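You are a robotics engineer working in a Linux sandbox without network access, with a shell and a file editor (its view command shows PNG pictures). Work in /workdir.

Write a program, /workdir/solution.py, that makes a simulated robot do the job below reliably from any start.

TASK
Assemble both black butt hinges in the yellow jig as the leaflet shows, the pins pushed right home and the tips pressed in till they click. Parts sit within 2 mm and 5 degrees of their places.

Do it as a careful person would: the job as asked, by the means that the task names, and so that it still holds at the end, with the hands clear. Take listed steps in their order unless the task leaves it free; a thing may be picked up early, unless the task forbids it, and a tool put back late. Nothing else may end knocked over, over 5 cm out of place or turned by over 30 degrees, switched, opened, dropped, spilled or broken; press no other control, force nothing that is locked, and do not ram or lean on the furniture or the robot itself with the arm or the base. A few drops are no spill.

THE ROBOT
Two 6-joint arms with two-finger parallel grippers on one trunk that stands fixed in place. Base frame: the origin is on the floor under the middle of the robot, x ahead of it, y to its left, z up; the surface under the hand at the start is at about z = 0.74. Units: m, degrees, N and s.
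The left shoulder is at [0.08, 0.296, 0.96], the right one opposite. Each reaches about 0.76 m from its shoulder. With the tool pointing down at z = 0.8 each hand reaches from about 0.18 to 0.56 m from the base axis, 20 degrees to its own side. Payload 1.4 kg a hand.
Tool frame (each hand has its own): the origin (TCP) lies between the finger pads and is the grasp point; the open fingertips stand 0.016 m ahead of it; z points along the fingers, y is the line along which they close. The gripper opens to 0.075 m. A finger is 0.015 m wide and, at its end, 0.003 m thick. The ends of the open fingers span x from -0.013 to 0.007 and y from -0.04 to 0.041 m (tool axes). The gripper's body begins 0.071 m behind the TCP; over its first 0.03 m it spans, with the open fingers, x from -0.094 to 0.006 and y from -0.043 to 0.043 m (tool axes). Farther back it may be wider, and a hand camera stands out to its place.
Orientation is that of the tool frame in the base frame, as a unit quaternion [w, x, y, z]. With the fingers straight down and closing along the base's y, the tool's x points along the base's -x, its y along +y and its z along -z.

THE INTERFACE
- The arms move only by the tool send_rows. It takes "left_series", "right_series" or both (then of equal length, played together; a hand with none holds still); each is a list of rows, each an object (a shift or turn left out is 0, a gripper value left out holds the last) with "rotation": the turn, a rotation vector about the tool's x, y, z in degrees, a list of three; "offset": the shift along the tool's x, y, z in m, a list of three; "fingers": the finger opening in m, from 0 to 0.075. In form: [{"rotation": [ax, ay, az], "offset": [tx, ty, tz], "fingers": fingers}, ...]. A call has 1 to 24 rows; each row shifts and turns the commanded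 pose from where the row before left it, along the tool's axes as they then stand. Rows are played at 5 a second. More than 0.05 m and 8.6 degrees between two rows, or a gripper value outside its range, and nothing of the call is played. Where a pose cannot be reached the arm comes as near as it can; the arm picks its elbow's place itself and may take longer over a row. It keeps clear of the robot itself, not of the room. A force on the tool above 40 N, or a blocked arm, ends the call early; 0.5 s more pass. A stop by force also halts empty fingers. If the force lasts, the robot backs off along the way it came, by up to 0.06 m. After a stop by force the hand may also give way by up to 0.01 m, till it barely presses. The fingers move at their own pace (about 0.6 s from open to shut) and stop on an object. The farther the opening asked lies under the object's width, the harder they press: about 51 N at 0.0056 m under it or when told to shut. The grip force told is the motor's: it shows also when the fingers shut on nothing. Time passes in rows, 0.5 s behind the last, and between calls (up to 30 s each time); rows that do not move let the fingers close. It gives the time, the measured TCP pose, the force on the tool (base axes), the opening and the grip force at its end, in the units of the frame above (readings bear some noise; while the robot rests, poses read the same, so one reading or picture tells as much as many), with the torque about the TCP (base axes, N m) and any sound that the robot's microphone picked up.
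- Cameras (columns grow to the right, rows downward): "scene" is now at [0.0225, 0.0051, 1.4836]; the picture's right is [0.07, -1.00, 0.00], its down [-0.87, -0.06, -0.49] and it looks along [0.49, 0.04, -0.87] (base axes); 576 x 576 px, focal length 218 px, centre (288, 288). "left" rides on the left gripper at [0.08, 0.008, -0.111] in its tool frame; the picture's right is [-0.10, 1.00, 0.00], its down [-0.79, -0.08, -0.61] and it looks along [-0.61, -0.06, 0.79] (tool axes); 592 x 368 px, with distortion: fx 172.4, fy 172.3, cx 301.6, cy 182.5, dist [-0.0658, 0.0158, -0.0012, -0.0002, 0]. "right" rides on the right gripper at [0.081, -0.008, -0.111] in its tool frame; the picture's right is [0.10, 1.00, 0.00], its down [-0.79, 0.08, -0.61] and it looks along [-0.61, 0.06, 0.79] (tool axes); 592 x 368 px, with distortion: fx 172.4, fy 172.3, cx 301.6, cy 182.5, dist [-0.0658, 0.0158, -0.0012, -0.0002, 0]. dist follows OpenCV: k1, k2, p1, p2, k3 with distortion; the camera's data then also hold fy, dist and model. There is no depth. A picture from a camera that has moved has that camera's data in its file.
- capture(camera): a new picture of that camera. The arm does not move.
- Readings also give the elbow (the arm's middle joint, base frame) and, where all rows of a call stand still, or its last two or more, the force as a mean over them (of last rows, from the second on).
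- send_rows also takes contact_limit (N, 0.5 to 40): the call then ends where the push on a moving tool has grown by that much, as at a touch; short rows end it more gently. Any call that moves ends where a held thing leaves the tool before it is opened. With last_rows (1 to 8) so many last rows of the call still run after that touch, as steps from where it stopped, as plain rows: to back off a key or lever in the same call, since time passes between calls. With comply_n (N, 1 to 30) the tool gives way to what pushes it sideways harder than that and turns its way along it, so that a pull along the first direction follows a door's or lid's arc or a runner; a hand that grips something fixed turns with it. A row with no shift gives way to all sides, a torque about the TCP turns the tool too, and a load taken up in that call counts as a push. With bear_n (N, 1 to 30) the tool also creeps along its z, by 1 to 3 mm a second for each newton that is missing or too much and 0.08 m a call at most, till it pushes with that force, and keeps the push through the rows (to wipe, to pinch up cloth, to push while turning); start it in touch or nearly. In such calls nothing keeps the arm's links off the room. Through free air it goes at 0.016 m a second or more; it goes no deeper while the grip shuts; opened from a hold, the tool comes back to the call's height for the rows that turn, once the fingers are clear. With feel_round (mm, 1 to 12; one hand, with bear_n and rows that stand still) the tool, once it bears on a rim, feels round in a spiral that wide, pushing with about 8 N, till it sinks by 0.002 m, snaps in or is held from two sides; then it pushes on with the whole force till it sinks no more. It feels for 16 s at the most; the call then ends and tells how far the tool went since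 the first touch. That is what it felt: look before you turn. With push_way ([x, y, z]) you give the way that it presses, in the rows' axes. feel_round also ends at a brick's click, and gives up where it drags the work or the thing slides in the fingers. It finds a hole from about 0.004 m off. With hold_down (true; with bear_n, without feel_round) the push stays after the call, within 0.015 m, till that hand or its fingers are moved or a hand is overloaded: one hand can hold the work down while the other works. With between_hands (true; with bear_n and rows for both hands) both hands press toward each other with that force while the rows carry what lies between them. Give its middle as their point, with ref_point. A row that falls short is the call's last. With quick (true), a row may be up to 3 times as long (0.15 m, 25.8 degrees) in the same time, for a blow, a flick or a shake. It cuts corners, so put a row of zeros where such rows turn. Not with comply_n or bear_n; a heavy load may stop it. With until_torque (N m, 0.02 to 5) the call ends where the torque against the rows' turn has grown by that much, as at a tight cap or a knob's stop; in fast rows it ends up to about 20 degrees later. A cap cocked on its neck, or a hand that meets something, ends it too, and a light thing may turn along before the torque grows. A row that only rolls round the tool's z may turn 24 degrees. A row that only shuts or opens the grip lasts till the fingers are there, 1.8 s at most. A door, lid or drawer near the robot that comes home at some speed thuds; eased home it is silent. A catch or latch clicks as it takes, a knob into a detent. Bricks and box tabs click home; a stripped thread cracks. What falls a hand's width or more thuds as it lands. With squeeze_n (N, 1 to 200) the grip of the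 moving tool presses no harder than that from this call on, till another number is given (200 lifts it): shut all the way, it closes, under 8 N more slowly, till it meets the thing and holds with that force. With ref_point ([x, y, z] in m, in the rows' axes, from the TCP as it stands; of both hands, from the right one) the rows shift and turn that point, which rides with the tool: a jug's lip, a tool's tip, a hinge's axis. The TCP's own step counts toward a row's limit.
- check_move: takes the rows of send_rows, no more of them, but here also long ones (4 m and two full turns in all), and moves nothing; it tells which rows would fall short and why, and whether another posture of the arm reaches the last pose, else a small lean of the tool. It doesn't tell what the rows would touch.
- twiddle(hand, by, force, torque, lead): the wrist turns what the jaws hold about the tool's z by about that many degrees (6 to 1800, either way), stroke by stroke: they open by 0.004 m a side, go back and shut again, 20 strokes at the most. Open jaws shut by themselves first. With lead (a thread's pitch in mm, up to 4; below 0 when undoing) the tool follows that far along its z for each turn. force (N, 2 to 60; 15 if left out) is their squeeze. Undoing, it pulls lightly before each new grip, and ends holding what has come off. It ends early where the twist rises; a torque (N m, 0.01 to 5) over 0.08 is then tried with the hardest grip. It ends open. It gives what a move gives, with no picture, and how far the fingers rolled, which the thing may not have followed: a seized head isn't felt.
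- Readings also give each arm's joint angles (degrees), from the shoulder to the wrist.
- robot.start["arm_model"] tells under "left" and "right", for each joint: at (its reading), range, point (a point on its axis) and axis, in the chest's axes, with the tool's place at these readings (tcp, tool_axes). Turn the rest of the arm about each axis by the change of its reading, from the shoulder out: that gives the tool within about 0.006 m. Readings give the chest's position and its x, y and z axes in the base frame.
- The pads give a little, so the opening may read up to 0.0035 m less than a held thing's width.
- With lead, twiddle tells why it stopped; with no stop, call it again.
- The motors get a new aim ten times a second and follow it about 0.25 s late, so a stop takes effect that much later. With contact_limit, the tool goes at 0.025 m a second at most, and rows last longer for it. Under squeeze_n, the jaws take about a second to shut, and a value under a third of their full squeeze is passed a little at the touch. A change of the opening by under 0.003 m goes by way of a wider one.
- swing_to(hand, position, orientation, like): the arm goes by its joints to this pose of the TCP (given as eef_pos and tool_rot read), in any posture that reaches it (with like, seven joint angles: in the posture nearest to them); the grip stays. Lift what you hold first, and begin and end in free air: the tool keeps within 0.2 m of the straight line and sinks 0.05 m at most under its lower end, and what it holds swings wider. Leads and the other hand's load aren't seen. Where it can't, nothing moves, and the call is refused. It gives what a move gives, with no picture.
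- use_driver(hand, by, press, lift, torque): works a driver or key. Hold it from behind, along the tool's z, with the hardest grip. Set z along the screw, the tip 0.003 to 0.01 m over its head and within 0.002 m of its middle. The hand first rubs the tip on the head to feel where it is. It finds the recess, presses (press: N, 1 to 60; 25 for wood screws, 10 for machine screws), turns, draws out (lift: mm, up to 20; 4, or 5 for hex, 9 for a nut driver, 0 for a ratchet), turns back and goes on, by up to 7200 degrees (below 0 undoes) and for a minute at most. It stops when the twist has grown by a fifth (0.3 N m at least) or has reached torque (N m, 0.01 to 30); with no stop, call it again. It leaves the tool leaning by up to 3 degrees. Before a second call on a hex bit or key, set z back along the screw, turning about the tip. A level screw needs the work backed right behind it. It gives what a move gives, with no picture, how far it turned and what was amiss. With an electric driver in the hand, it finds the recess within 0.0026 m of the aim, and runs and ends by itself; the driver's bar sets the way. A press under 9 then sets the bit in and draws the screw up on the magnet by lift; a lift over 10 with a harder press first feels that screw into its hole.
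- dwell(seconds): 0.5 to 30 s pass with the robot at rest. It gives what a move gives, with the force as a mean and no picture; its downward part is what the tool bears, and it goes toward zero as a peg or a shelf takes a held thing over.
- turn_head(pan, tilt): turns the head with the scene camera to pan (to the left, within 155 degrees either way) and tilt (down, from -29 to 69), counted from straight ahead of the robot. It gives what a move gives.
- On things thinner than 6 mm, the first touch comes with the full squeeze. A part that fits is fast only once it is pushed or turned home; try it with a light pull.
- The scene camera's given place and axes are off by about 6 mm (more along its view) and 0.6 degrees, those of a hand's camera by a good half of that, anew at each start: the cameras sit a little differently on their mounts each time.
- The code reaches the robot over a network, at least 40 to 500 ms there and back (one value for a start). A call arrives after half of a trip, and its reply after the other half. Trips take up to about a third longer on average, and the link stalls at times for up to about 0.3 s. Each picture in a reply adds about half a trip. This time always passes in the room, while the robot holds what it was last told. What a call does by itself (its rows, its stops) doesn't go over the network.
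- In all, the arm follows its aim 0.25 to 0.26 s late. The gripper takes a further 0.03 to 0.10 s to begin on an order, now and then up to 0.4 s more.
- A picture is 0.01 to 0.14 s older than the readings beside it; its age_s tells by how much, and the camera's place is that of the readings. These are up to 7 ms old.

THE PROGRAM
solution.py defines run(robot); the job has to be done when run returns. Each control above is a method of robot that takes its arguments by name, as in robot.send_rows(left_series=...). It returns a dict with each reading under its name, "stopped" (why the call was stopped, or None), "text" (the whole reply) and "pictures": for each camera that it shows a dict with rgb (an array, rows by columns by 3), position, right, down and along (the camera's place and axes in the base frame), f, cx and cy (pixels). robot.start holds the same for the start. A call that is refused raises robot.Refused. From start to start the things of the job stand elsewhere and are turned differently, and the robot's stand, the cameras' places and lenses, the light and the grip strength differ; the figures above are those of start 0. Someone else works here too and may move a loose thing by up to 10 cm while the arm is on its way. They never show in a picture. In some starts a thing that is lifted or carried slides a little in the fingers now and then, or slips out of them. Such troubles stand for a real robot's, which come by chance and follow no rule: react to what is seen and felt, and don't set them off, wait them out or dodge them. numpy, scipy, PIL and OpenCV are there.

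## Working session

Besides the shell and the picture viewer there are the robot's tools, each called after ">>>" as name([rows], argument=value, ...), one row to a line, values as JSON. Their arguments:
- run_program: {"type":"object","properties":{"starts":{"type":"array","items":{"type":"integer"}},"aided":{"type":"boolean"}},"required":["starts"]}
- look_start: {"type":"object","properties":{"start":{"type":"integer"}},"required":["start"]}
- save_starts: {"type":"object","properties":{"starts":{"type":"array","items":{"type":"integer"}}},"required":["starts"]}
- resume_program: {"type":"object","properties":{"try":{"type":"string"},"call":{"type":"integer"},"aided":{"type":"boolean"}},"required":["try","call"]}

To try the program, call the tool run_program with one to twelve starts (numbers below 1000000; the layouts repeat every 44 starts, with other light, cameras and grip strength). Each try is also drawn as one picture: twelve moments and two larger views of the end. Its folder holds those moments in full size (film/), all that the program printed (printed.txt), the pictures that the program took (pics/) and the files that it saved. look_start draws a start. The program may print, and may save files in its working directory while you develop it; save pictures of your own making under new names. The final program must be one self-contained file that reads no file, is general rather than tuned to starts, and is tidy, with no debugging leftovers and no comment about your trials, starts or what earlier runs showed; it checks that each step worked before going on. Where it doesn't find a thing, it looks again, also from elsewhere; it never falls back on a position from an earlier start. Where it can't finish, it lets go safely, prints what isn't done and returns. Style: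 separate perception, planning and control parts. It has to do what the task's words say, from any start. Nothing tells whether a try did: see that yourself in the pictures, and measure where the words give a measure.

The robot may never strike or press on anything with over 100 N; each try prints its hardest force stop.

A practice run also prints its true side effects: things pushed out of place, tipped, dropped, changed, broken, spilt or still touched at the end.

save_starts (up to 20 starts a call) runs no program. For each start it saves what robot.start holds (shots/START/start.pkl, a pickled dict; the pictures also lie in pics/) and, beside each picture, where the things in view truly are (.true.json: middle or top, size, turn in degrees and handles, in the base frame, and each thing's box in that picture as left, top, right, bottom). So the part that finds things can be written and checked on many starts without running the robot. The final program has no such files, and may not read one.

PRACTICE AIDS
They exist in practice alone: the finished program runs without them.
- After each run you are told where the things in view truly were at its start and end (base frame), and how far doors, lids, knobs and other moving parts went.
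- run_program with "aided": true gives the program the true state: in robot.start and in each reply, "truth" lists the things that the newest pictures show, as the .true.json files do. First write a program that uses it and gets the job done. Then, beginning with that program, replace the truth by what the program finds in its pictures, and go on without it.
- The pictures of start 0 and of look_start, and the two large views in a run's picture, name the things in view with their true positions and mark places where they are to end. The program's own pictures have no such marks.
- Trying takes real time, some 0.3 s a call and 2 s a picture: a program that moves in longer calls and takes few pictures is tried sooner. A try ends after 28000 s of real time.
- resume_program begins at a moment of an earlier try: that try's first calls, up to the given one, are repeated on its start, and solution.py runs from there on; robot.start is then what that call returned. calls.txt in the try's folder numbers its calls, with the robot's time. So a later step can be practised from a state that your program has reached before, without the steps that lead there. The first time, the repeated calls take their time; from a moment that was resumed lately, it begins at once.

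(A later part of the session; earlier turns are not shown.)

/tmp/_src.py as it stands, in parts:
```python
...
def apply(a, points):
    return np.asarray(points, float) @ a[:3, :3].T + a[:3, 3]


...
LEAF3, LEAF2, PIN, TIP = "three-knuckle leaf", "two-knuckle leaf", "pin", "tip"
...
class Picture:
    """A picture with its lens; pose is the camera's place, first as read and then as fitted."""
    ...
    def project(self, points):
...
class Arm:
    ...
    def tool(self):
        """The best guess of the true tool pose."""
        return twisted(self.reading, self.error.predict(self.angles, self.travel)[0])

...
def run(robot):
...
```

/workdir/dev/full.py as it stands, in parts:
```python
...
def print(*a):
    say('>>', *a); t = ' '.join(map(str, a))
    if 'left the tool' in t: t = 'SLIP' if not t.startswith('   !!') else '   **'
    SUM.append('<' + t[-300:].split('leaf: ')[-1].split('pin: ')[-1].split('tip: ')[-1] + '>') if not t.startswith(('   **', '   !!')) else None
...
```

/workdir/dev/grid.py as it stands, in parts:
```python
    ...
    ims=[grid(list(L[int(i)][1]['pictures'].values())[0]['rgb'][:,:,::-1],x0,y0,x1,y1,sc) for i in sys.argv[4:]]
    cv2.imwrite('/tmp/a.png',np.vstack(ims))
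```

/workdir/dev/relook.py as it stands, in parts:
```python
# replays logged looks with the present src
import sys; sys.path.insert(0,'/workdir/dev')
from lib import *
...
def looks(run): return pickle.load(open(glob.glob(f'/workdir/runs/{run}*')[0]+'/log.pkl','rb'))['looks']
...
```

>>> run_program(starts=[312,313,314,315,316,317,318,319,320,321,322,323], aided=true)

```text
start 312: the program ran to its end; ended at 563 s after 390 calls; force stops 0; side effects: none; picture: runs/028_start312/film.png
truly, at the start (base frame, m): three-knuckle leaf middle [0.497, 0.447, 0.764], turned 8.0 degrees; two-knuckle leaf middle [0.414, 0.447, 0.764], turned 179.0 degrees; button-head pin middle [0.431, -0.252, 0.764], turned 10.0 degrees; three-knuckle leaf middle [0.497, 0.313, 0.764], turned 8.0 degrees; two-knuckle leaf middle [0.414, 0.313, 0.764], turned 179.0 degrees; button-head pin middle [0.479, -0.252, 0.764], turned 10.0 degrees; button tip middle [0.315, 0.346, 0.763], turned 90.0 degrees; button tip middle [0.315, 0.29, 0.763], turned 90.0 degrees
truly, at the end (base frame, m): three-knuckle leaf middle [0.404, 0.08, 0.77], turned 5.0 degrees; two-knuckle leaf middle [0.37, 0.08, 0.77], turned -179.0 degrees; button-head pin middle [0.505, 0.067, 0.77], turned 1.0 degrees; three-knuckle leaf middle [0.525, 0.08, 0.77], turned 3.0 degrees; two-knuckle leaf middle [0.491, 0.08, 0.77], turned -179.0 degrees; button-head pin middle [0.385, 0.067, 0.77], turned 4.0 degrees; button tip middle [0.384, 0.135, 0.77], turned 176.0 degrees; button tip middle [0.504, 0.135, 0.77], turned 1.0 degrees; leaflet middle [0.719, 0.037, 0.873], turned -89.0 degrees
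|3 |2 (s5 l4>4) |p slid4mm0d@L24 slid3mm0d@L25 P g-0.7 |t snap11 P g-0.7 |3 |2 (s0 l-8>-8) |p P g0.0 |t snap11 P g-0.8 |t g-0.7 |t g-0.7 |p g-0.1 |p g0.5 <Both hinges are assembled.> calls=390 t=562.5

start 313: the program ran to its end; ended at 665 s after 495 calls; force stops 0; side effects: none; picture: runs/028_start313/film.png
truly, at the start (base frame, m): three-knuckle leaf middle [0.597, 0.397, 0.764], turned 8.0 degrees; two-knuckle leaf middle [0.514, 0.397, 0.764], turned 179.0 degrees; button-head pin middle [0.531, -0.302, 0.764], turned 10.0 degrees; three-knuckle leaf middle [0.597, 0.263, 0.764], turned 8.0 degrees; two-knuckle leaf middle [0.514, 0.263, 0.764], turned 179.0 degrees; button-head pin middle [0.579, -0.302, 0.764], turned 10.0 degrees; button tip middle [0.415, 0.296, 0.763], turned 90.0 degrees; button tip middle [0.415, 0.24, 0.763], turned 90.0 degrees
truly, at the end (base frame, m): three-knuckle leaf middle [0.504, 0.03, 0.771], turned -50.0 degrees; two-knuckle leaf middle [0.47, 0.03, 0.77], turned 180.0 degrees; button-head pin middle [0.605, 0.017, 0.77], turned 0.0 degrees; three-knuckle leaf middle [0.625, 0.03, 0.77], turned -1.0 degrees; two-knuckle leaf middle [0.59, 0.03, 0.77], turned -178.0 degrees; button-head pin middle [0.485, 0.017, 0.77], turned 180.0 degrees; button tip middle [0.484, 0.085, 0.77], turned 93.0 degrees; button tip middle [0.605, 0.085, 0.77], turned 176.0 degrees; leaflet middle [0.763, -0.099, 0.873], turned -101.0 degrees
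|3 |2 (s35 l4>20) |p P g-0.1 |t snap10 P g-0.8 |3 |2 (s10 l4>8) |p P g-0.4 |t snap11 P g-1.3 |t g-0.8 |t g-1.4 |p g0.9 P g0.1 |p g0.3 <Both hinges are assembled.> calls=495 t=664.6

start 314: the program ran to its end; ended at 576 s after 457 calls; force stops 0; side effects: none; picture: runs/028_start314/film.png
truly, at the start (base frame, m): three-knuckle leaf middle [0.547, 0.397, 0.764], turned 8.0 degrees; two-knuckle leaf middle [0.465, 0.396, 0.764], turned -180.0 degrees; button-head pin middle [0.481, -0.302, 0.764], turned 10.0 degrees; three-knuckle leaf middle [0.547, 0.263, 0.764], turned 8.0 degrees; two-knuckle leaf middle [0.464, 0.263, 0.764], turned 179.0 degrees; button-head pin middle [0.529, -0.302, 0.764], turned 10.0 degrees; button tip middle [0.365, 0.296, 0.763], turned 90.0 degrees; button tip middle [0.365, 0.24, 0.763], turned 90.0 degrees
truly, at the end (base frame, m): three-knuckle leaf middle [0.455, 0.03, 0.77], turned 2.0 degrees; two-knuckle leaf middle [0.42, 0.03, 0.77], turned -180.0 degrees; button-head pin middle [0.555, 0.017, 0.77], turned 1.0 degrees; three-knuckle leaf middle [0.575, 0.03, 0.77], turned -5.0 degrees; two-knuckle leaf middle [0.54, 0.03, 0.77], turned -179.0 degrees; button-head pin middle [0.435, 0.017, 0.77], turned 1.0 degrees; button tip middle [0.434, 0.085, 0.77], turned 6.0 degrees; button tip middle [0.554, 0.085, 0.77], turned 178.0 degrees; leaflet middle [0.724, 0.115, 0.873], turned -80.0 degrees
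|3 |2 (s25 l4>16) 6! sway+ |p pt-3 P g0.0 |t snap9 P g-0.8 |3 |2 (s5 l0>0) 14! sway+ |p P g-0.1 |t 6! snap8 P g-0.8 |t g-0.6 |t g-0.8 |p g0.4 |p g0.7 P g0.1 <Both hinges are assembled.> calls=457 t=576.2

start 315: the program ran to its end; ended at 417 s after 258 calls; force stops 0; side effects: none; picture: runs/028_start315/film.png
truly, at the start (base frame, m): three-knuckle leaf middle [0.597, 0.397, 0.764], turned 8.0 degrees; two-knuckle leaf middle [0.514, 0.397, 0.764], turned 179.0 degrees; button-head pin middle [0.531, -0.302, 0.764], turned 10.0 degrees; three-knuckle leaf middle [0.597, 0.263, 0.764], turned 8.0 degrees; two-knuckle leaf middle [0.514, 0.263, 0.764], turned 179.0 degrees; button-head pin middle [0.579, -0.302, 0.764], turned 10.0 degrees; button tip middle [0.415, 0.296, 0.763], turned 90.0 degrees; button tip middle [0.415, 0.24, 0.763], turned 90.0 degrees
truly, at the end (base frame, m): three-knuckle leaf middle [0.597, 0.397, 0.764], turned 8.0 degrees; two-knuckle leaf middle [0.514, 0.397, 0.764], turned 179.0 degrees; button-head pin middle [0.596, -0.074, 0.75], turned -175.0 degrees; three-knuckle leaf middle [0.625, 0.03, 0.77], turned -1.0 degrees; two-knuckle leaf middle [0.59, 0.03, 0.77], turned 179.0 degrees; button-head pin middle [0.579, -0.302, 0.764], turned 10.0 degrees; leaflet middle [0.772, 0.003, 0.873], turned -92.0 degrees
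|3 |2 (s35 l4>20) |p 92! pt-6 pt4 pt-8 P <the pin is no longer in the hinge> |p stray <a pose is out of the right arm's reach> |p stray noplan noplan <no grip reaches the one at [ 0.603 -0.084  0.748]> stray <a pose is out of the right arm's reach> |p stray noplan noplan <no grip reaches the one at [ 0.604 -0.084  0.746]> none stray noplan <a pose is out of the right arm's reach> |p ABORT calls=258 t=416.7

start 316: the program ran to its end; ended at 756 s after 474 calls; force stops 0; side effects: none; picture: runs/028_start316/film.png
truly, at the start (base frame, m): three-knuckle leaf middle [0.547, 0.397, 0.764], turned 8.0 degrees; two-knuckle leaf middle [0.464, 0.397, 0.764], turned 179.0 degrees; button-head pin middle [0.481, -0.302, 0.764], turned 10.0 degrees; three-knuckle leaf middle [0.547, 0.263, 0.764], turned 8.0 degrees; two-knuckle leaf middle [0.464, 0.263, 0.764], turned 179.0 degrees; button-head pin middle [0.529, -0.302, 0.764], turned 10.0 degrees; button tip middle [0.365, 0.296, 0.763], turned 90.0 degrees; button tip middle [0.365, 0.24, 0.763], turned 90.0 degrees
truly, at the end (base frame, m): three-knuckle leaf middle [0.454, 0.03, 0.77], turned -5.0 degrees; two-knuckle leaf middle [0.42, 0.03, 0.77], turned 180.0 degrees; button-head pin middle [0.555, 0.017, 0.77], turned 1.0 degrees; three-knuckle leaf middle [0.575, 0.03, 0.77], turned 1.0 degrees; two-knuckle leaf middle [0.54, 0.03, 0.77], turned -179.0 degrees; button-head pin middle [0.435, 0.017, 0.77], turned -180.0 degrees; button tip middle [0.434, 0.086, 0.77], turned 126.0 degrees; button tip middle [0.554, 0.085, 0.77], turned 178.0 degrees; leaflet middle [0.738, -0.023, 0.873], turned -89.0 degrees
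|3 |2 (s25 l4>12) |p slid5mm0d@L23 P g0.3 |t snap12 P g-1.0 |3 |2 (s0 l0>0) 13! sway+ |p slid4mm0d@L62 slid6mm0d@L63 P g-0.3 |t P snap11 P g-0.3 |t g-1.0 |t g-0.3 |p g0.8 P g0.4 |p g0.4 <Both hinges are assembled.> calls=474 t=755.5

start 317: the program ran to its end; ended at 746 s after 498 calls; force stops 0; side effects: none; picture: runs/028_start317/film.png
truly, at the start (base frame, m): three-knuckle leaf middle [0.597, 0.447, 0.764], turned 8.0 degrees; two-knuckle leaf middle [0.514, 0.447, 0.764], turned 179.0 degrees; button-head pin middle [0.531, -0.252, 0.764], turned 10.0 degrees; three-knuckle leaf middle [0.597, 0.313, 0.764], turned 8.0 degrees; two-knuckle leaf middle [0.514, 0.313, 0.764], turned 179.0 degrees; button-head pin middle [0.579, -0.252, 0.764], turned 10.0 degrees; button tip middle [0.415, 0.346, 0.763], turned 90.0 degrees; button tip middle [0.415, 0.29, 0.763], turned 90.0 degrees
truly, at the end (base frame, m): three-knuckle leaf middle [0.504, 0.08, 0.77], turned 5.0 degrees; two-knuckle leaf middle [0.47, 0.08, 0.77], turned 180.0 degrees; button-head pin middle [0.605, 0.067, 0.77], turned 0.0 degrees; three-knuckle leaf middle [0.625, 0.08, 0.771], turned -30.0 degrees; two-knuckle leaf middle [0.59, 0.08, 0.77], turned -179.0 degrees; button-head pin middle [0.485, 0.067, 0.77], turned 1.0 degrees; button tip middle [0.484, 0.135, 0.77], turned 176.0 degrees; button tip middle [0.605, 0.135, 0.77], turned 114.0 degrees; leaflet middle [0.786, 0.153, 0.873], turned -79.0 degrees
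|3 |2 (s25 l4>16) |p P g-0.3 |t snap10 P g-0.6 |3 |2 (s0 l0>-0) 13! sway+ |p P g-0.3 |t snap8 P g-0.7 |t g-0.7 |t g-0.8 |p g1.4 P g0.3 |p g0.7 <Both hinges are assembled.> calls=498 t=746.1

start 318: the program ran to its end; ended at 640 s after 430 calls; force stops 0; side effects: none; picture: runs/028_start318/film.png
truly, at the start (base frame, m): three-knuckle leaf middle [0.547, 0.297, 0.764], turned 8.0 degrees; two-knuckle leaf middle [0.464, 0.297, 0.764], turned 179.0 degrees; button-head pin middle [0.481, -0.402, 0.764], turned 10.0 degrees; three-knuckle leaf middle [0.547, 0.163, 0.764], turned 8.0 degrees; two-knuckle leaf middle [0.464, 0.163, 0.764], turned 179.0 degrees; button-head pin middle [0.529, -0.402, 0.764], turned 10.0 degrees; button tip middle [0.365, 0.196, 0.763], turned 90.0 degrees; button tip middle [0.365, 0.14, 0.763], turned 90.0 degrees; leaflet middle [0.721, -0.016, 0.873], turned -88.0 degrees
truly, at the end (base frame, m): three-knuckle leaf middle [0.454, -0.07, 0.77], turned -18.0 degrees; two-knuckle leaf middle [0.42, -0.07, 0.77], turned -180.0 degrees; button-head pin middle [0.555, -0.083, 0.77], turned 1.0 degrees; three-knuckle leaf middle [0.574, -0.07, 0.77], turned -18.0 degrees; two-knuckle leaf middle [0.54, -0.07, 0.77], turned -180.0 degrees; button-head pin middle [0.435, -0.083, 0.77], turned 8.0 degrees; button tip middle [0.434, -0.015, 0.77], turned 13.0 degrees; button tip middle [0.554, -0.015, 0.77], turned 176.0 degrees; leaflet middle [0.721, -0.016, 0.873], turned -88.0 degrees
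|3 |2 (s35 l4>16) |p P g-0.2 |t snap9 P g-0.9 |3 |2 (s15 l4>4) 12! sway+ |p P g-0.3 |t snap12 P g-1.6 |t g-0.8 |t g-1.4 |p g0.5 |p g0.5 <Both hinges are assembled.> calls=430 t=640.2

start 319: the program ran to its end; ended at 652 s after 462 calls; force stops 0; side effects: none; picture: runs/028_start319/film.png
truly, at the start (base frame, m): three-knuckle leaf middle [0.497, 0.347, 0.764], turned 8.0 degrees; two-knuckle leaf middle [0.428, 0.348, 0.764], turned -180.0 degrees; button-head pin middle [0.431, -0.352, 0.764], turned 10.0 degrees; three-knuckle leaf middle [0.497, 0.213, 0.764], turned 8.0 degrees; two-knuckle leaf middle [0.414, 0.213, 0.764], turned 179.0 degrees; button-head pin middle [0.479, -0.352, 0.764], turned 10.0 degrees; button tip middle [0.315, 0.246, 0.763], turned 90.0 degrees; button tip middle [0.315, 0.19, 0.763], turned 90.0 degrees; leaflet middle [0.689, -0.118, 0.873], turned -86.0 degrees
truly, at the end (base frame, m): three-knuckle leaf middle [0.404, -0.02, 0.77], turned 1.0 degrees; two-knuckle leaf middle [0.49, -0.02, 0.77], turned 179.0 degrees; button-head pin middle [0.505, -0.033, 0.77], turned 1.0 degrees; three-knuckle leaf middle [0.524, -0.02, 0.77], turned 0.0 degrees; two-knuckle leaf middle [0.37, -0.02, 0.77], turned -179.0 degrees; button-head pin middle [0.385, -0.033, 0.77], turned 2.0 degrees; button tip middle [0.384, 0.036, 0.77], turned 52.0 degrees; button tip middle [0.504, 0.036, 0.77], turned 38.0 degrees; leaflet middle [0.689, -0.118, 0.873], turned -86.0 degrees
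|3 |2 stray (s20 l4>8) 10! sway+ |p 89! P g-0.8 |t snap11 P g-0.5 |3 |2 (s0 l0>0) |p P g-0.2 |t snap9 P g-0.7 |t g-0.6 |t g-0.7 |p g1.1 P g0.1 |p g0.7 P g0.1 <Both hinges are assembled.> calls=462 t=652.2

start 320: the program ran to its end; ended at 634 s after 411 calls; force stops 0; side effects: none; picture: runs/028_start320/film.png
truly, at the start (base frame, m): three-knuckle leaf middle [0.447, 0.297, 0.764], turned 8.0 degrees; two-knuckle leaf middle [0.364, 0.297, 0.764], turned 179.0 degrees; button-head pin middle [0.381, -0.402, 0.764], turned 10.0 degrees; three-knuckle leaf middle [0.435, 0.163, 0.764], turned 8.0 degrees; two-knuckle leaf middle [0.364, 0.163, 0.764], turned 179.0 degrees; button-head pin middle [0.429, -0.402, 0.764], turned 10.0 degrees; button tip middle [0.265, 0.196, 0.763], turned 90.0 degrees; button tip middle [0.265, 0.14, 0.763], turned 90.0 degrees; leaflet middle [0.66, -0.096, 0.873], turned -86.0 degrees
truly, at the end (base frame, m): three-knuckle leaf middle [0.354, -0.07, 0.771], turned -25.0 degrees; two-knuckle leaf middle [0.32, -0.07, 0.77], turned -179.0 degrees; button-head pin middle [0.455, -0.083, 0.77], turned 1.0 degrees; three-knuckle leaf middle [0.474, -0.07, 0.77], turned -14.0 degrees; two-knuckle leaf middle [0.44, -0.07, 0.77], turned -179.0 degrees; button-head pin middle [0.335, -0.083, 0.77], turned 4.0 degrees; button tip middle [0.334, -0.015, 0.77], turned 167.0 degrees; button tip middle [0.454, -0.015, 0.77], turned 174.0 degrees; leaflet middle [0.66, -0.096, 0.873], turned -86.0 degrees
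|3 stray |2 (s15 l4>8) |p P g-0.4 |t snap9 P g-0.8 |3 |2 (s0 l0>-0) slid1mm4d@L57 12! sway+ |p P g-0.6 |t snap10 P g-0.7 |t g-0.8 |t g-0.7 |p g0.4 |p g0.1 <Both hinges are assembled.> calls=411 t=634.0

start 321: the program ran to its end; ended at 530 s after 448 calls; force stops 0; side effects: none; picture: runs/028_start321/film.png
truly, at the start (base frame, m): three-knuckle leaf middle [0.597, 0.347, 0.764], turned 8.0 degrees; two-knuckle leaf middle [0.514, 0.347, 0.764], turned 179.0 degrees; button-head pin middle [0.531, -0.352, 0.764], turned 10.0 degrees; three-knuckle leaf middle [0.597, 0.213, 0.764], turned 8.0 degrees; two-knuckle leaf middle [0.514, 0.213, 0.764], turned 179.0 degrees; button-head pin middle [0.579, -0.352, 0.764], turned 10.0 degrees; button tip middle [0.415, 0.246, 0.763], turned 90.0 degrees; button tip middle [0.415, 0.19, 0.763], turned 90.0 degrees
truly, at the end (base frame, m): three-knuckle leaf middle [0.505, -0.02, 0.77], turned -7.0 degrees; two-knuckle leaf middle [0.471, -0.02, 0.77], turned -180.0 degrees; button-head pin middle [0.605, -0.033, 0.77], turned 1.0 degrees; three-knuckle leaf middle [0.625, -0.02, 0.77], turned 8.0 degrees; two-knuckle leaf middle [0.59, -0.02, 0.77], turned -179.0 degrees; button-head pin middle [0.485, -0.033, 0.77], turned 180.0 degrees; button tip middle [0.485, 0.036, 0.77], turned 37.0 degrees; button tip middle [0.605, 0.036, 0.77], turned 178.0 degrees; leaflet middle [0.774, -0.015, 0.873], turned -88.0 degrees
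|3 |2 (s40 l4>20) 3! sway+ |p P g-0.2 |t 5! snap10 P g0.0 |3 |2 (s15 l4>8) |p P g0.0 |t 5! snap9 P g-0.2 |t g0.1 |t g-0.4 |p g0.6 |p g0.6 <Both hinges are assembled.> calls=448 t=530.2

start 322: the program ran to its end; ended at 548 s after 427 calls; force stops 0; side effects: none; picture: runs/028_start322/film.png
truly, at the start (base frame, m): three-knuckle leaf middle [0.497, 0.297, 0.764], turned 8.0 degrees; two-knuckle leaf middle [0.414, 0.297, 0.764], turned 179.0 degrees; button-head pin middle [0.431, -0.402, 0.764], turned 10.0 degrees; three-knuckle leaf middle [0.497, 0.163, 0.764], turned 8.0 degrees; two-knuckle leaf middle [0.414, 0.163, 0.764], turned 179.0 degrees; button-head pin middle [0.479, -0.402, 0.764], turned 10.0 degrees; button tip middle [0.315, 0.196, 0.763], turned 90.0 degrees; button tip middle [0.315, 0.14, 0.763], turned 90.0 degrees; leaflet middle [0.691, -0.067, 0.873], turned -97.0 degrees
truly, at the end (base frame, m): three-knuckle leaf middle [0.404, -0.07, 0.77], turned -15.0 degrees; two-knuckle leaf middle [0.37, -0.07, 0.77], turned -180.0 degrees; button-head pin middle [0.505, -0.082, 0.77], turned -1.0 degrees; three-knuckle leaf middle [0.524, -0.07, 0.77], turned 13.0 degrees; two-knuckle leaf middle [0.49, -0.07, 0.77], turned 180.0 degrees; button-head pin middle [0.385, -0.083, 0.77], turned 5.0 degrees; button tip middle [0.384, -0.015, 0.77], turned 65.0 degrees; leaflet middle [0.691, -0.067, 0.873], turned -97.0 degrees
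|3 |2 (s25 l4>12) 9! sway+ |p P g-0.2 |t snap8 P g-0.4 |3 |2 (s5 l4>4) 13! sway+ |p slid3mm0d@L66 P g-0.2 |t snap10 P g-0.8 |t g-0.3 |t g-0.8 |p g0.8 P g-0.9 |p g0.6 <Both hinges are assembled.> calls=427 t=548.1

start 323: the program ran to its end; ended at 962 s after 632 calls; force stops 0; side effects: none; picture: runs/028_start323/film.png
truly, at the start (base frame, m): three-knuckle leaf middle [0.497, 0.347, 0.764], turned 8.0 degrees; two-knuckle leaf middle [0.414, 0.347, 0.764], turned 179.0 degrees; button-head pin middle [0.431, -0.352, 0.764], turned 10.0 degrees; three-knuckle leaf middle [0.494, 0.213, 0.764], turned 9.0 degrees; two-knuckle leaf middle [0.414, 0.213, 0.764], turned 179.0 degrees; button-head pin middle [0.479, -0.352, 0.764], turned 10.0 degrees; button tip middle [0.315, 0.246, 0.763], turned 90.0 degrees; button tip middle [0.315, 0.19, 0.763], turned 90.0 degrees
truly, at the end (base frame, m): three-knuckle leaf middle [0.404, -0.02, 0.771], turned -22.0 degrees; two-knuckle leaf middle [0.37, -0.02, 0.77], turned -180.0 degrees; button-head pin middle [0.505, -0.033, 0.77], turned -179.0 degrees; three-knuckle leaf middle [0.524, -0.02, 0.77], turned 4.0 degrees; two-knuckle leaf middle [0.49, -0.02, 0.77], turned -180.0 degrees; button-head pin middle [0.385, -0.033, 0.77], turned 4.0 degrees; button tip middle [0.384, 0.035, 0.77], turned 157.0 degrees; button tip middle [0.504, 0.035, 0.77], turned 1.0 degrees; leaflet middle [0.721, -0.036, 0.873], turned -89.0 degrees
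|3 |2 (s25 l4>8) 11! sway+ |p pt2 pt2 slid4mm0d@L26 slid5mm0d@L27 pt3 slid3mm0d@L28 P <the pin is no longer in the hinge> |p stray 87! 86! P g0.8 P g-0.8 |t snap6 P g-0.8 |3 slid8mm2d@L70 <SLIP> |3 stray <SLIP> |3 stray |2 (s0 l0>0) 13! sway+ |p P g-0.0 |t 5! snap7 P g-0.6 |t g-0.6 |t g-0.7 |p g0.5 |p g0.7 <Both hinges are assembled.> calls=632 t=961.4
```

```bash
cd /workdir && grep -n "===" runs/028_start315/notes.txt | head -5;  awk '/=== pin/{n++} n==1' runs/028_start315/notes.txt | cut -c1-290; echo;  awk '/=== pin/{n++} n==1' runs/028_start323/notes.txt | cut -c1-290
```

```text
1:=== three-knuckle leaf c5 t=4.0
17:=== two-knuckle leaf c42 t=65.2
35:=== pin c88 t=136.8
65:=== pin c218 t=312.8
71:=== pin c226 t=331.3
=== pin c88 t=136.8
L21 c91 survey r surprise[-3.7 7.1 8.8 0.1 -7.3 2.6] sup 0.91/144 0.2s
   see pin [533.7 -311.2 764.3] yaw 0.9 tilt 0.0 True  TRUE[-19 -332 24] err[-2.6 1.8 0.3] tilt90 z[0.758, 0.771] 2.4s
   see pin [584.0 -310.9 764.3] yaw 0.3 tilt 0.0 True  TRUE[29 -332 24] err[-0.1 1.3 0.3] tilt90 z[0.758, 0.771] 2.4s
   plan (s25 l12>36) [-1] grip [-1.7 -12.6 7.8] strain 0.0 0.0 1.0s
L22 c93 take r surprise[1.5 3.5 -2.6 -0.5 0.7 0.4] sup 0.78/90 0.52/43 moved[1.1 -0.5 -0.0 -0.0 -0.0 1.3] TRUE[-19 -332 24] err[-2.3 1.3 0.3] tilt90 z[0.758, 0.771] 0.1s
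L23 c96 take r surprise[-1.5 0.0 0.1 0.5 -1.0 -0.7] sup 0.51/79 0.52/37 moved[-0.1 0.2 -0.0 -0.0 0.0 -0.4] TRUE[-19 -332 24] err[-2.1 1.5 0.3] tilt90 z[0.758, 0.771] 0.2s
L24 c99 take r surprise[-0.7 -1.7 -0.0 -0.1 -0.3 -0.0] sup 0.71/72 0.71/35 moved[-0.2 -0.2 -0.0 -0.0 -0.0 -0.2] TRUE[-19 -332 24] err[-2.1 1.3 0.3] tilt90 z[0.758, 0.771] 0.1s
L25 c105 take r surprise[-0.7 1.3 -0.4 -0.3 0.5 0.2] sup 0.77/91 0.67/25 slid[0.0 0.4 0.4 0.1 -0.0 -0.4] TRUE[-21 -332 62] err[-2.1 1.9 -0.8] tilt90 z[0.795, 0.808] 0.1s
L26 c107 approaches r surprise[0.6 -4.3 -3.0 -0.6 0.5 -0.4] sup 0.39/178 0.49/21 slid[0.7 -0.3 -0.9 0.1 -0.0 -0.1] injig[-1.3 -158.2 29.7 -0.8 -22.9 -0.0] TRUE[54 -121 61] err[-0.2 0.8 -1.3] tilt89 z[0.792, 0.81] 0.7s
L27 c111 approaches r surprise[-0.2 -3.2 2.0 -1.1 0.2 -0.1] sup 0.39/113 0.65/23 slid[-1.0 -0.1 1.4 0.0 0.0 -0.0] injig[-0.4 -153.0 2.8 -1.2 -23.8 0.1] TRUE[55 -113 31] err[-0.3 -2.0 1.6] tilt90 z[0.762, 0.78] 0.6s
L28 c113 approaches r surprise[-1.7 -0.7 0.3 -0.1 -0.3 -0.4] sup 0.33/115 0.69/22 slid[-0.2 -0.6 0.3 0.0 0.0 -0.0] injig[-2.3 -147.3 -0.2 -0.2 -24.3 -0.4] TRUE[55 -108 29] err[-2.0 -1.3 1.3] tilt90 z[0.76, 0.777] 0.9s
L29 c116 approaches r surprise[0.4 -0.8 0.5 -0.3 0.1 -0.2] sup 0.27/120 0.71/22 slid[-0.4 -1.2 0.7 0.0 0.0 -0.0] injig[-0.4 -147.0 0.6 -0.3 -24.1 -0.1] TRUE[56 -106 28] err[-1.2 -3.0 2.9] tilt90 z[0.76, 0.777] 0.7s
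L30 c125 approaches r surprise[-0.1 -1.3 -0.5 -0.1 0.0 -0.2] sup 0.36/123 0.63/21 slid[-0.0 -0.1 0.1 -0.0 -0.0 0.0] injig[0.9 -145.6 0.7 -0.1 -24.3 -0.1] TRUE[57 -104 28] err[-1.1 -3.6 3.2] tilt90 z[0.76, 0.777] 0.8s
   feed False c125-129 short 92.3 till 83.0 miss [2.2 -92.3 -1.5 -0.7 0.3 -1.1] F [-2.8 -3.5 0.2] lead [-2 18 -1 2 -0 2]
L31 c137 approaches r surprise[-0.3 2.4 -0.2 -0.1 0.1 0.3] sup 0.50/237 0.38/20 slid[0.4 -0.7 -0.9 -0.2 -0.0 0.4] injig[1.8 -149.2 35.5 -0.2 -23.9 0.8] TRUE[56 -108 66] err[0.4 -3.2 -0.2] tilt93 z[0.795, 0.817] 0.8s
L32 c141 approaches r surprise[-0.5 0.5 -0.5 -0.1 0.0 0.0] sup 0.31/115 0.54/18 slid[0.3 -0.0 -0.1 0.3 0.0 -0.5] injig[0.3 -149.4 -0.1 0.1 -24.3 -0.5] TRUE[56 -110 30] err[-0.4 -1.4 0.6] tilt93 z[0.759, 0.782] 0.7s
   point [4.4 -0.2 -6.0]
L33 c148 approaches r surprise[-1.7 1.9 -0.5 -0.1 0.4 0.4] sup 0.28/123 0.61/12 slid[0.5 0.2 -0.2 0.2 0.0 -0.3] injig[-0.9 -143.9 -1.7 0.3 -23.7 -0.3] TRUE[51 -104 32] err[3.3 -1.9 -3.0] tilt96 z[0.758, 0.786] 0.6s
   point [-2.8 -0.2 3.9]
L34 c157 approaches r surprise[-1.8 2.7 -1.7 -0.1 0.2 0.2] sup 0.36/127 0.62/13 slid[0.1 0.2 0.1 0.0 0.0 -0.0] injig[-2.8 -142.0 -4.3 -0.3 -23.7 0.3] TRUE[52 -105 28] err[-0.0 1.0 -2.1] tilt93 z[0.756, 0.779] 0.7s
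L35 c166 approaches r surprise[-0.3 1.1 -0.0 0.0 -0.1 0.1] sup 0.23/122 0.52/15 slid[0.2 0.2 -0.0 0.1 0.0 -0.2] injig[0.4 -143.5 0.4 0.2 -24.1 -0.2] TRUE[54 -104 32] err[1.5 -1.5 -0.9] tilt93 z[0.76, 0.784] 0.7s
   point [5.7 -0.4 -7.8]
   feed True c172-175 short 82.8 till 83.0 miss [1.5 -82.8 -0.1 0.4 -0.0 0.3] F [-0.1 0.5 0.5] lead [1 3 1 -0 -0 -0]
   feed True c175-180 short 49.6 till 52.0 miss [0.5 -49.6 2.1 0.2 -0.2 0.2] F [-0.9 -0.2 -0.8] lead [2 2 -1 0 -0 -0]
L36 c185 grip_anew r surprise[0.1 0.5 -2.2 -0.3 0.2 0.4] sup 0.30/254 0.25/25 moved[-0.1 -0.9 -0.0 0.0 0.0 -0.0] injig[0.3 -100.9 -0.0 0.0 -24.0 -0.0] TRUE[43 -63 25] err[12.3 0.1 5.5] tilt111 z[0.737, 0.792] 1.0s
L37 c195 push_home r surprise[-0.1 2.2 -2.1 -0.2 0.5 0.5] sup 0.45/395 1.1s
   feed True c197-211 short -4.8 till -3.0 miss [0.3 4.8 0.1 0.1 0.1 0.2] F [-1.6 0.0 0.6] lead [-1 1 -2 -0 0 -0]
   press False [-2.2 21.3 3.9]F[-4 -2 1] [-0.3 8.5 0.7]F[0 1 -0]
>> far hinge, pin: the pin is no longer in the hinge

=== pin c84 t=132.8
L18 c87 survey r surprise[2.0 4.6 0.8 -0.9 0.8 -0.7] sup 0.94/134 0.3s
   see pin [433.4 -364.3 764.3] yaw -0.1 tilt 0.0 True  TRUE[-19 -332 24] err[-2.0 -1.0 0.3] tilt90 z[0.758, 0.771] 2.5s
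   see pin [481.5 -364.9 764.3] yaw -0.1 tilt 0.0 True  TRUE[29 -332 24] err[-1.9 -2.1 0.3] tilt90 z[0.758, 0.771] 2.5s
   plan (s20 l-16>-0) [-1] grip [2.2 -12.2 7.7] strain 0.1 0.0 0.6s
L19 c89 take r surprise[2.2 3.2 -2.4 -0.3 -0.2 0.6] sup 0.87/103 0.56/44 moved[1.0 -0.7 -0.0 -0.0 0.0 -2.8] TRUE[-19 -332 24] err[0.9 -1.8 0.3] tilt90 z[0.758, 0.771] 0.1s
L20 c91 take r surprise[0.2 1.5 0.4 -0.2 -0.2 0.4] sup 0.81/86 0.57/41 moved[-0.3 -0.0 -0.0 -0.0 0.0 -0.4] TRUE[-19 -332 24] err[0.8 -1.8 0.3] tilt90 z[0.758, 0.771] 0.1s
L21 c95 take r surprise[-0.1 -1.2 -0.0 -0.0 -0.1 -0.0] sup 0.81/84 0.56/40 moved[-0.1 0.0 -0.0 -0.0 0.0 -0.1] TRUE[-19 -332 24] err[0.8 -1.8 0.3] tilt90 z[0.758, 0.771] 0.1s
L22 c101 take r surprise[-0.3 0.1 -0.7 -0.1 0.1 -0.2] sup 0.88/92 0.73/28 slid[0.2 0.6 0.4 0.1 -0.0 0.3] TRUE[-17 -332 64] err[-2.2 -1.2 -2.1] tilt92 z[0.795, 0.812] 0.1s
L23 c103 approaches r surprise[1.6 -0.3 -0.4 -0.7 0.2 0.3] sup 0.54/221 0.50/24 slid[0.1 0.0 0.3 0.0 -0.0 -0.2] injig[1.7 -151.0 33.0 -0.7 -16.0 0.1] TRUE[56 -112 64] err[0.7 -1.0 -1.0] tilt91 z[0.795, 0.813] 0.7s
L24 c106 approaches r surprise[0.5 0.6 1.6 -0.7 0.1 0.3] sup 0.51/192 0.58/26 slid[-0.1 1.1 -1.2 -0.0 0.0 0.3] injig[0.3 -147.9 -0.5 -1.1 -15.9 0.7] TRUE[55 -110 31] err[-0.0 0.0 -1.7] tilt91 z[0.762, 0.78] 0.7s
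   point [0.0 0.0 2.2]
L25 c108 approaches r surprise[0.2 -0.1 0.2 -0.3 0.0 0.1] sup 0.53/201 0.49/27 slid[-0.1 0.3 -0.2 -0.0 0.0 0.1] injig[0.8 -145.2 0.2 -0.2 -16.0 0.1] TRUE[56 -108 31] err[-0.3 0.8 -0.5] tilt91 z[0.762, 0.78] 0.6s
   point [0.0 -0.0 2.2]
L26 c117 approaches r surprise[0.3 -0.4 -0.0 -0.4 0.1 0.1] sup 0.53/196 0.70/28 slid[-0.1 2.8 -2.4 -0.0 -0.0 0.0] injig[-0.5 -141.1 -4.0 -0.5 -15.7 0.3] TRUE[54 -106 28] err[0.3 2.9 -1.8] tilt90 z[0.76, 0.776] 0.7s
L27 c125 approaches r surprise[-0.7 1.8 -0.3 -0.1 0.1 0.3] sup 0.48/203 0.59/27 slid[-0.1 3.6 -3.2 -0.0 -0.0 0.0] injig[-0.1 -138.4 -3.6 -0.0 -16.0 0.3] TRUE[55 -107 32] err[-0.3 6.6 -5.2] tilt90 z[0.764, 0.78] 0.6s
   point [0.0 -0.1 3.5]
   feed False c128-136 short 83.3 till 83.0 miss [1.5 -83.3 -1.4 -0.8 -0.2 -0.1] F [0.5 -0.7 -0.3] lead [0 14 1 2 -0 1]
L28 c141 approaches r surprise[-1.1 0.9 -1.0 0.8 -0.1 0.0] sup 0.51/205 0.41/26 slid[0.1 2.0 -1.7 -0.0 0.0 -0.4] injig[0.2 -148.0 26.4 0.5 -16.2 -0.3] TRUE[56 -118 63] err[-0.6 8.0 -5.8] tilt88 z[0.793, 0.814] 0.6s
L29 c144 approaches r surprise[0.2 0.6 0.4 -0.3 -0.1 0.1] sup 0.62/171 0.61/27 slid[-0.1 0.2 0.1 -0.0 0.0 0.2] injig[0.5 -148.7 1.1 -0.3 -16.2 0.4] TRUE[55 -119 37] err[0.3 8.3 -5.6] tilt88 z[0.767, 0.787] 0.7s
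L30 c147 approaches r surprise[0.6 -1.1 0.6 -0.3 0.1 -0.0] sup 0.52/178 0.48/28 slid[-0.0 0.1 -0.1 0.0 0.0 0.1] injig[0.6 -147.2 1.3 -0.2 -16.0 0.0] TRUE[56 -118 37] err[-0.4 8.8 -5.3] tilt88 z[0.767, 0.787] 0.8s
L31 c156 approaches r surprise[0.3 -0.7 1.0 -0.4 0.1 -0.1] sup 0.51/193 0.47/28 slid[-0.0 0.6 -0.7 -0.0 0.0 0.0] injig[0.8 -143.2 -0.3 -0.5 -16.0 -0.0] TRUE[56 -115 36] err[-0.1 9.8 -6.1] tilt88 z[0.766, 0.786] 0.6s
L32 c161 approaches r surprise[-0.1 0.8 0.8 -0.3 0.1 0.1] sup 0.55/195 0.55/27 slid[-0.0 0.3 -0.1 -0.0 -0.0 -0.0] injig[0.7 -142.6 0.5 -0.3 -16.1 0.1] TRUE[56 -114 37] err[-0.3 9.4 -6.2] tilt88 z[0.767, 0.787] 0.6s
   feed True c161-164 short 82.4 till 83.0 miss [2.2 -82.4 2.8 0.2 -0.4 -0.1] F [0.0 -0.5 -0.9] lead [0 3 -1 0 0 0]
   feed True c164-169 short 50.5 till 52.0 miss [2.2 -50.5 2.4 0.5 -0.4 0.1] F [-1.2 -0.9 1.0] lead [-4 1 -5 -1 1 0]
L33 c172 grip_anew r surprise[-1.1 0.8 -0.4 -0.1 -0.2 -0.0] sup 0.63/325 0.22/23 moved[0.1 0.8 -0.0 -0.0 0.0 -0.0] injig[0.5 -99.6 -0.0 -0.0 -16.0 -0.0] TRUE[70 -69 23] err[-14.5 7.4 7.5] tilt110 z[0.738, 0.789] 0.4s
L34 c185 push_home r surprise[-0.9 0.8 0.1 -0.1 0.0 -0.0] sup 0.51/353 0.8s
   feed True c187-200 short -3.0 till -3.0 miss [-0.8 3.0 -0.0 0.0 -0.0 0.0] F [1.5 0.4 0.2] lead [1 1 -2 -0 0 -0]
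   press False [1.0 18.0 2.9]F[1 0 0] [1.7 6.0 0.1]F[-0 -1 0]
>> far hinge, pin: the pin is no longer in the hinge
```

```bash
cd /workdir && cat > dev/x10.py <<'E'
# crops around a held pin; usage: x10.py run looks...
import sys; sys.path.insert(0,'/workdir/dev')
from relook import *
ims=[]
args=sys.argv[1:]; run=None
for a in args:
    if '_' in a: run=a; L=looks(run); continue
    i=int(a); r=L[i]; p=Picture(r['shot']); tool=r.get('tool',r['tool0']); p.pose=tool@r['mount']
    P=[b for b in r['fitted'] if b[0]==PIN][-1][1]
    c=p.project(apply(P,(0,0.05,0))); x0,y0=int(c[0])-40,int(c[1])-55; s=4
    im=cv2.resize(np.clip(p.rgb[y0:y0+110,x0:x0+80]*1.2,0,255).astype(np.uint8),None,fx=s,fy=s,interpolation=cv2.INTER_CUBIC)
    for q in ((0,0,0),(0,0.092,0)):
        u=(p.project(apply(P,q))-(x0,y0)+0.5)*s; cv2.drawMarker(im,tuple(int(v) for v in u),(255,0,0),cv2.MARKER_CROSS,7,1)
    im=im[::-1,::-1].copy(); cv2.putText(im,f'{run[-3:]} L{i}',(3,14),0,0.5,(255,255,0),1); ims.append(im)
rows=[np.hstack(ims[k:k+5]+[np.zeros_like(ims[0])]*(5-len(ims[k:k+5]))) for k in range(0,len(ims),5)]
cv2.imwrite('/tmp/a.png',np.vstack(rows)[...,::-1])
E
python3 dev/x10.py 028_start315 29 32 33 35 36 028_start323 24 25 27 32 33
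```

```text
(no output)
```

View /tmp/a.png

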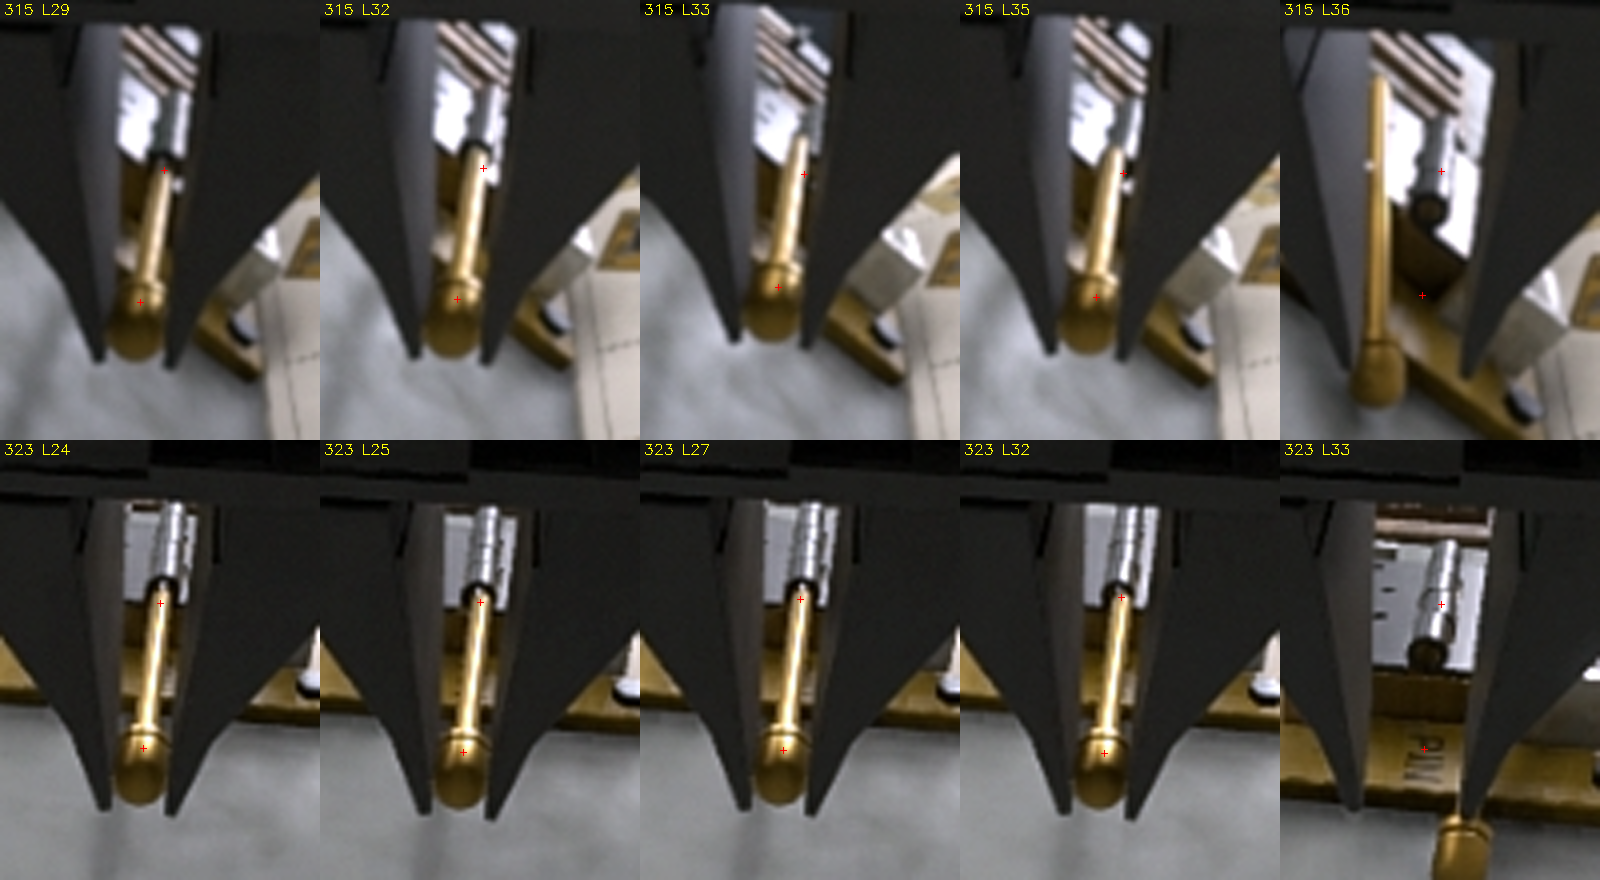

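```bash
cd /workdir && cat dev/harness.py | cut -c1-260 | head -90; python3 - <<'E'
import sys; sys.path.insert(0,'dev')
from relook import *
r=looks('028_start323')[26]
print(r.keys()); print([t for t in r['truth'] if 'pin' in t['name']])
E
```

```text
# ---------------------------------------------------------------- dev harness
import pickle, time, traceback
LOOKS, CALLS, NOTES, SUM = [], [], [], []
U = np.array([1000] * 3 + [1 / DEG] * 3)
np.set_printoptions(suppress=True, linewidth=200)
def say(*a):
    print(*a)
def fmt(v, n=1):
    return '[' + ' '.join(f'{x:.{n}f}' for x in np.ravel(v)) + ']'
class Spy:
    def __init__(s, robot):
        s.r = robot; s.start = robot.start; s.Refused = robot.Refused; s.n = 0; s.shot = None; s.t = 0; s.truth = None
    def __getattr__(s, name):
        def f(**k):
            r = getattr(s.r, name)(**k); s.n += 1; s.t = r.get('t', s.t)
            if name == 'capture': s.shot = r['pictures'][k['camera']]; s.truth = r.get('truth')
            CALLS.append((s.n, name, k, {a: b for a, b in r.items() if a != 'pictures'}))
            if r.get('stopped'): print(f'   !! call {s.n} stopped: {r["stopped"]}')
            for key in r:
                if 'sound' in key or 'heard' in key: print(f'   ** call {s.n} {key}: {r[key]}')
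            return r
        return f
def truth_of(bench, robot, b):
    """true middle minus believed middle, both from the jig"""
    things = [t for t in robot.truth or [] if b.name in t['name']]
    if not things: return ''
    jig = bench.fixtures[JIG].pose; true_jig = np.r_[np.round((jig[:2, 3] - (0.45, 0.03)) / 0.05) * 0.05 + (0.45, 0.03), TABLE_Z]
    own = np.array({LEAF3: (19.6, 0, 0), LEAF2: (-14.6, 0, 0), PIN: (0, 38, 0), TIP: (0, 5, 0)}[b.name]) * MM
    mine = apply(inverse(jig) @ b.pose, own) + true_jig
    t = min(things, key=lambda t: np.linalg.norm(t['centre'] - mine))
    return f" TRUE{fmt((t['centre'] - true_jig) * 1000, 0)} err{fmt((mine - t['centre']) * 1000)} tilt{t['tilt']} z{t['foot_top_z']}"
_look = Bench.look
def look(self, arm, spot, unknowns=(), **k):
    unknowns = list(unknowns); tool0 = arm.tool; hold0 = arm.hold; t0 = time.process_time()
    cov = arm.error.predict(arm.angles, arm.travel)[1]
    before = [u.body.pose for u in unknowns]
    scene0 = [(b.name, b.pose) for b in self.scene()]
    rec = dict(arm=arm.name, tool0=tool0, cov=cov, mount=arm.mount, gap=arm.gap, reading=arm.reading, command=arm.command, angles=arm.angles, travel=arm.travel,
               scene0=scene0, held=arm.held and (arm.held.name, hold0), unknowns=[(u.body.name, u.mean, u.root, u.pivot) for u in unknowns],
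               where=[f.name for f in traceback.extract_stack(limit=3)[:2] if f.name != 'sight'][-1], nloose=len(self.loose), force=arm.force, spot=spot, firm=k.get('firm', False))
    LOOKS.append(rec)
    try:
        view = _look(self, arm, spot, unknowns, **k)
    finally:
        rec['shot'] = arm.robot.shot; rec['call'] = arm.robot.n
    rec['tool'] = view.carrier.body.pose; rec['scene'] = [(b.name, b.pose) for b in view.scene[:-1]]
    rec['fitted'] = [(b.name, b.pose) for b in view.outlines]; rec['post'] = view.covariance
    s = f'L{len(LOOKS)-1} c{arm.robot.n} {rec["where"]} {arm.name[0]} surprise{fmt(twist_between(tool0, rec["tool"]) * U)} sup ' + ' '.join(f'{view.support(b):.2f}/{o.weight.sum():.0f}' for b, o in view.outlines.items())
    for u, p in zip(unknowns, before): s += f' moved{fmt(twist_between(p, u.body.pose) * U)}'
    if arm.held:
        d = twist_between(rec['tool'] @ hold0, arm.held.pose) * U; s += f' slid{fmt(d)}'
        if np.linalg.norm(d[:3]) > 2 or np.abs(d[3:]).max() > 3: SUM.append(f'slid{np.linalg.norm(d[:3]):.0f}mm{np.linalg.norm(d[3:]):.0f}d@L{len(LOOKS)-1}')
    jig = self.fixtures[JIG].pose
    for b in [u.body for u in unknowns] + ([arm.held] if arm.held else []):
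        own = inverse(jig) @ b.pose
        if np.abs(own[:2, 3]).max() < 0.17:
            nest = NESTS[np.argmin(np.abs(NESTS[:, 0] - own[0, 3]))]
            s += f' injig{fmt(twist_between(pose(nest), own) * U)}'
    rec['truth'] = arm.robot.truth
    for b in ([arm.held] if arm.held else []) + [u.body for u in unknowns]:
        s += truth_of(self, arm.robot, b)
    rec['line'] = s; say(s + f' {time.process_time() - t0:.1f}s')
    return view
Bench.look = look
def state_of(bench, hands):
    arms = [hands.left, hands.right]
    return dict(fixtures={n: b.pose for n, b in bench.fixtures.items()}, loose=[(b.name, b.pose) for b in bench.loose], lost=bench.lost, taken=bench.taken_from,
                hinges=[({n: b.pose for n, b in h.parts.items()}, h.checked) for h in bench.hinges], busy=hands.busy and arms.index(hands.busy),
                arms=[dict(kin=a.kinematics.__dict__, err={k: v for k, v in a.error.__dict__.items() if k != 'kinematics'}, held=a.held and (a.held.name, a.held.pose),
                           rest={k: v for k, v in a.__dict__.items() if k not in ('robot', 'kinematics', 'error', 'held', 'reply')}) for a in arms])
STATES = {}
def checkpoint(bench, hands):
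    n = hands.left.robot.n; STATES[str(n)] = pickle.dumps(state_of(bench, hands))
def restore(robot, blob):
    st = pickle.loads(blob); bench = Bench({n: body_of(n, p) for n, p in st['fixtures'].items()})
    bench.loose = [body_of(*b) for b in st['loose']]; bench.lost = st['lost']; bench.taken_from = st.get('taken'); arms = []
    for h, (parts, checked) in zip(bench.hinges, st['hinges']): h.parts = {n: body_of(n, p) for n, p in parts.items()}; h.checked = checked
    for d in st['arms']:
        a = Arm.__new__(Arm); a.__dict__.update(d['rest']); a.robot = robot; a.__dict__.setdefault('lead', np.zeros(6))
        a.kinematics = Kinematics.__new__(Kinematics); a.kinematics.__dict__.update(d['kin'])
        a.error = ArmError(a.kinematics); a.error.__dict__.update(d['err']); a.held = d['held'] and body_of(*d['held']); arms.append(a)
    hands = Hands(bench, *arms); hands.busy = None if st['busy'] is None else arms[st['busy']]
    return bench, hands
def guarded(body):
    def run(robot):
        try:
            body(Spy(robot))
        except Exception:
dict_keys(['arm', 'tool0', 'cov', 'mount', 'gap', 'reading', 'command', 'angles', 'travel', 'scene0', 'held', 'unknowns', 'where', 'nloose', 'force', 'spot', 'firm', 'shot', 'call', 'tool', 'scene', 'fitted', 'post', 'truth', 'line'])
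[{'name': 'button-head pin', 'centre': [0.504, -0.126, 0.768], 'size': [0.013, 0.013, 0.109], 'yaw': -2.0, 'tilt': 90, 'foot_top_z': [0.76, 0.776]}, {'name': 'button-head pin', 'centre': [0.479, -0.352, 0.764], 'size': [0.013, 0.013, 0.109], 'yaw': 10.0, 'tilt': 90, 'foot_top_z': [0.758, 0.771]}]
```

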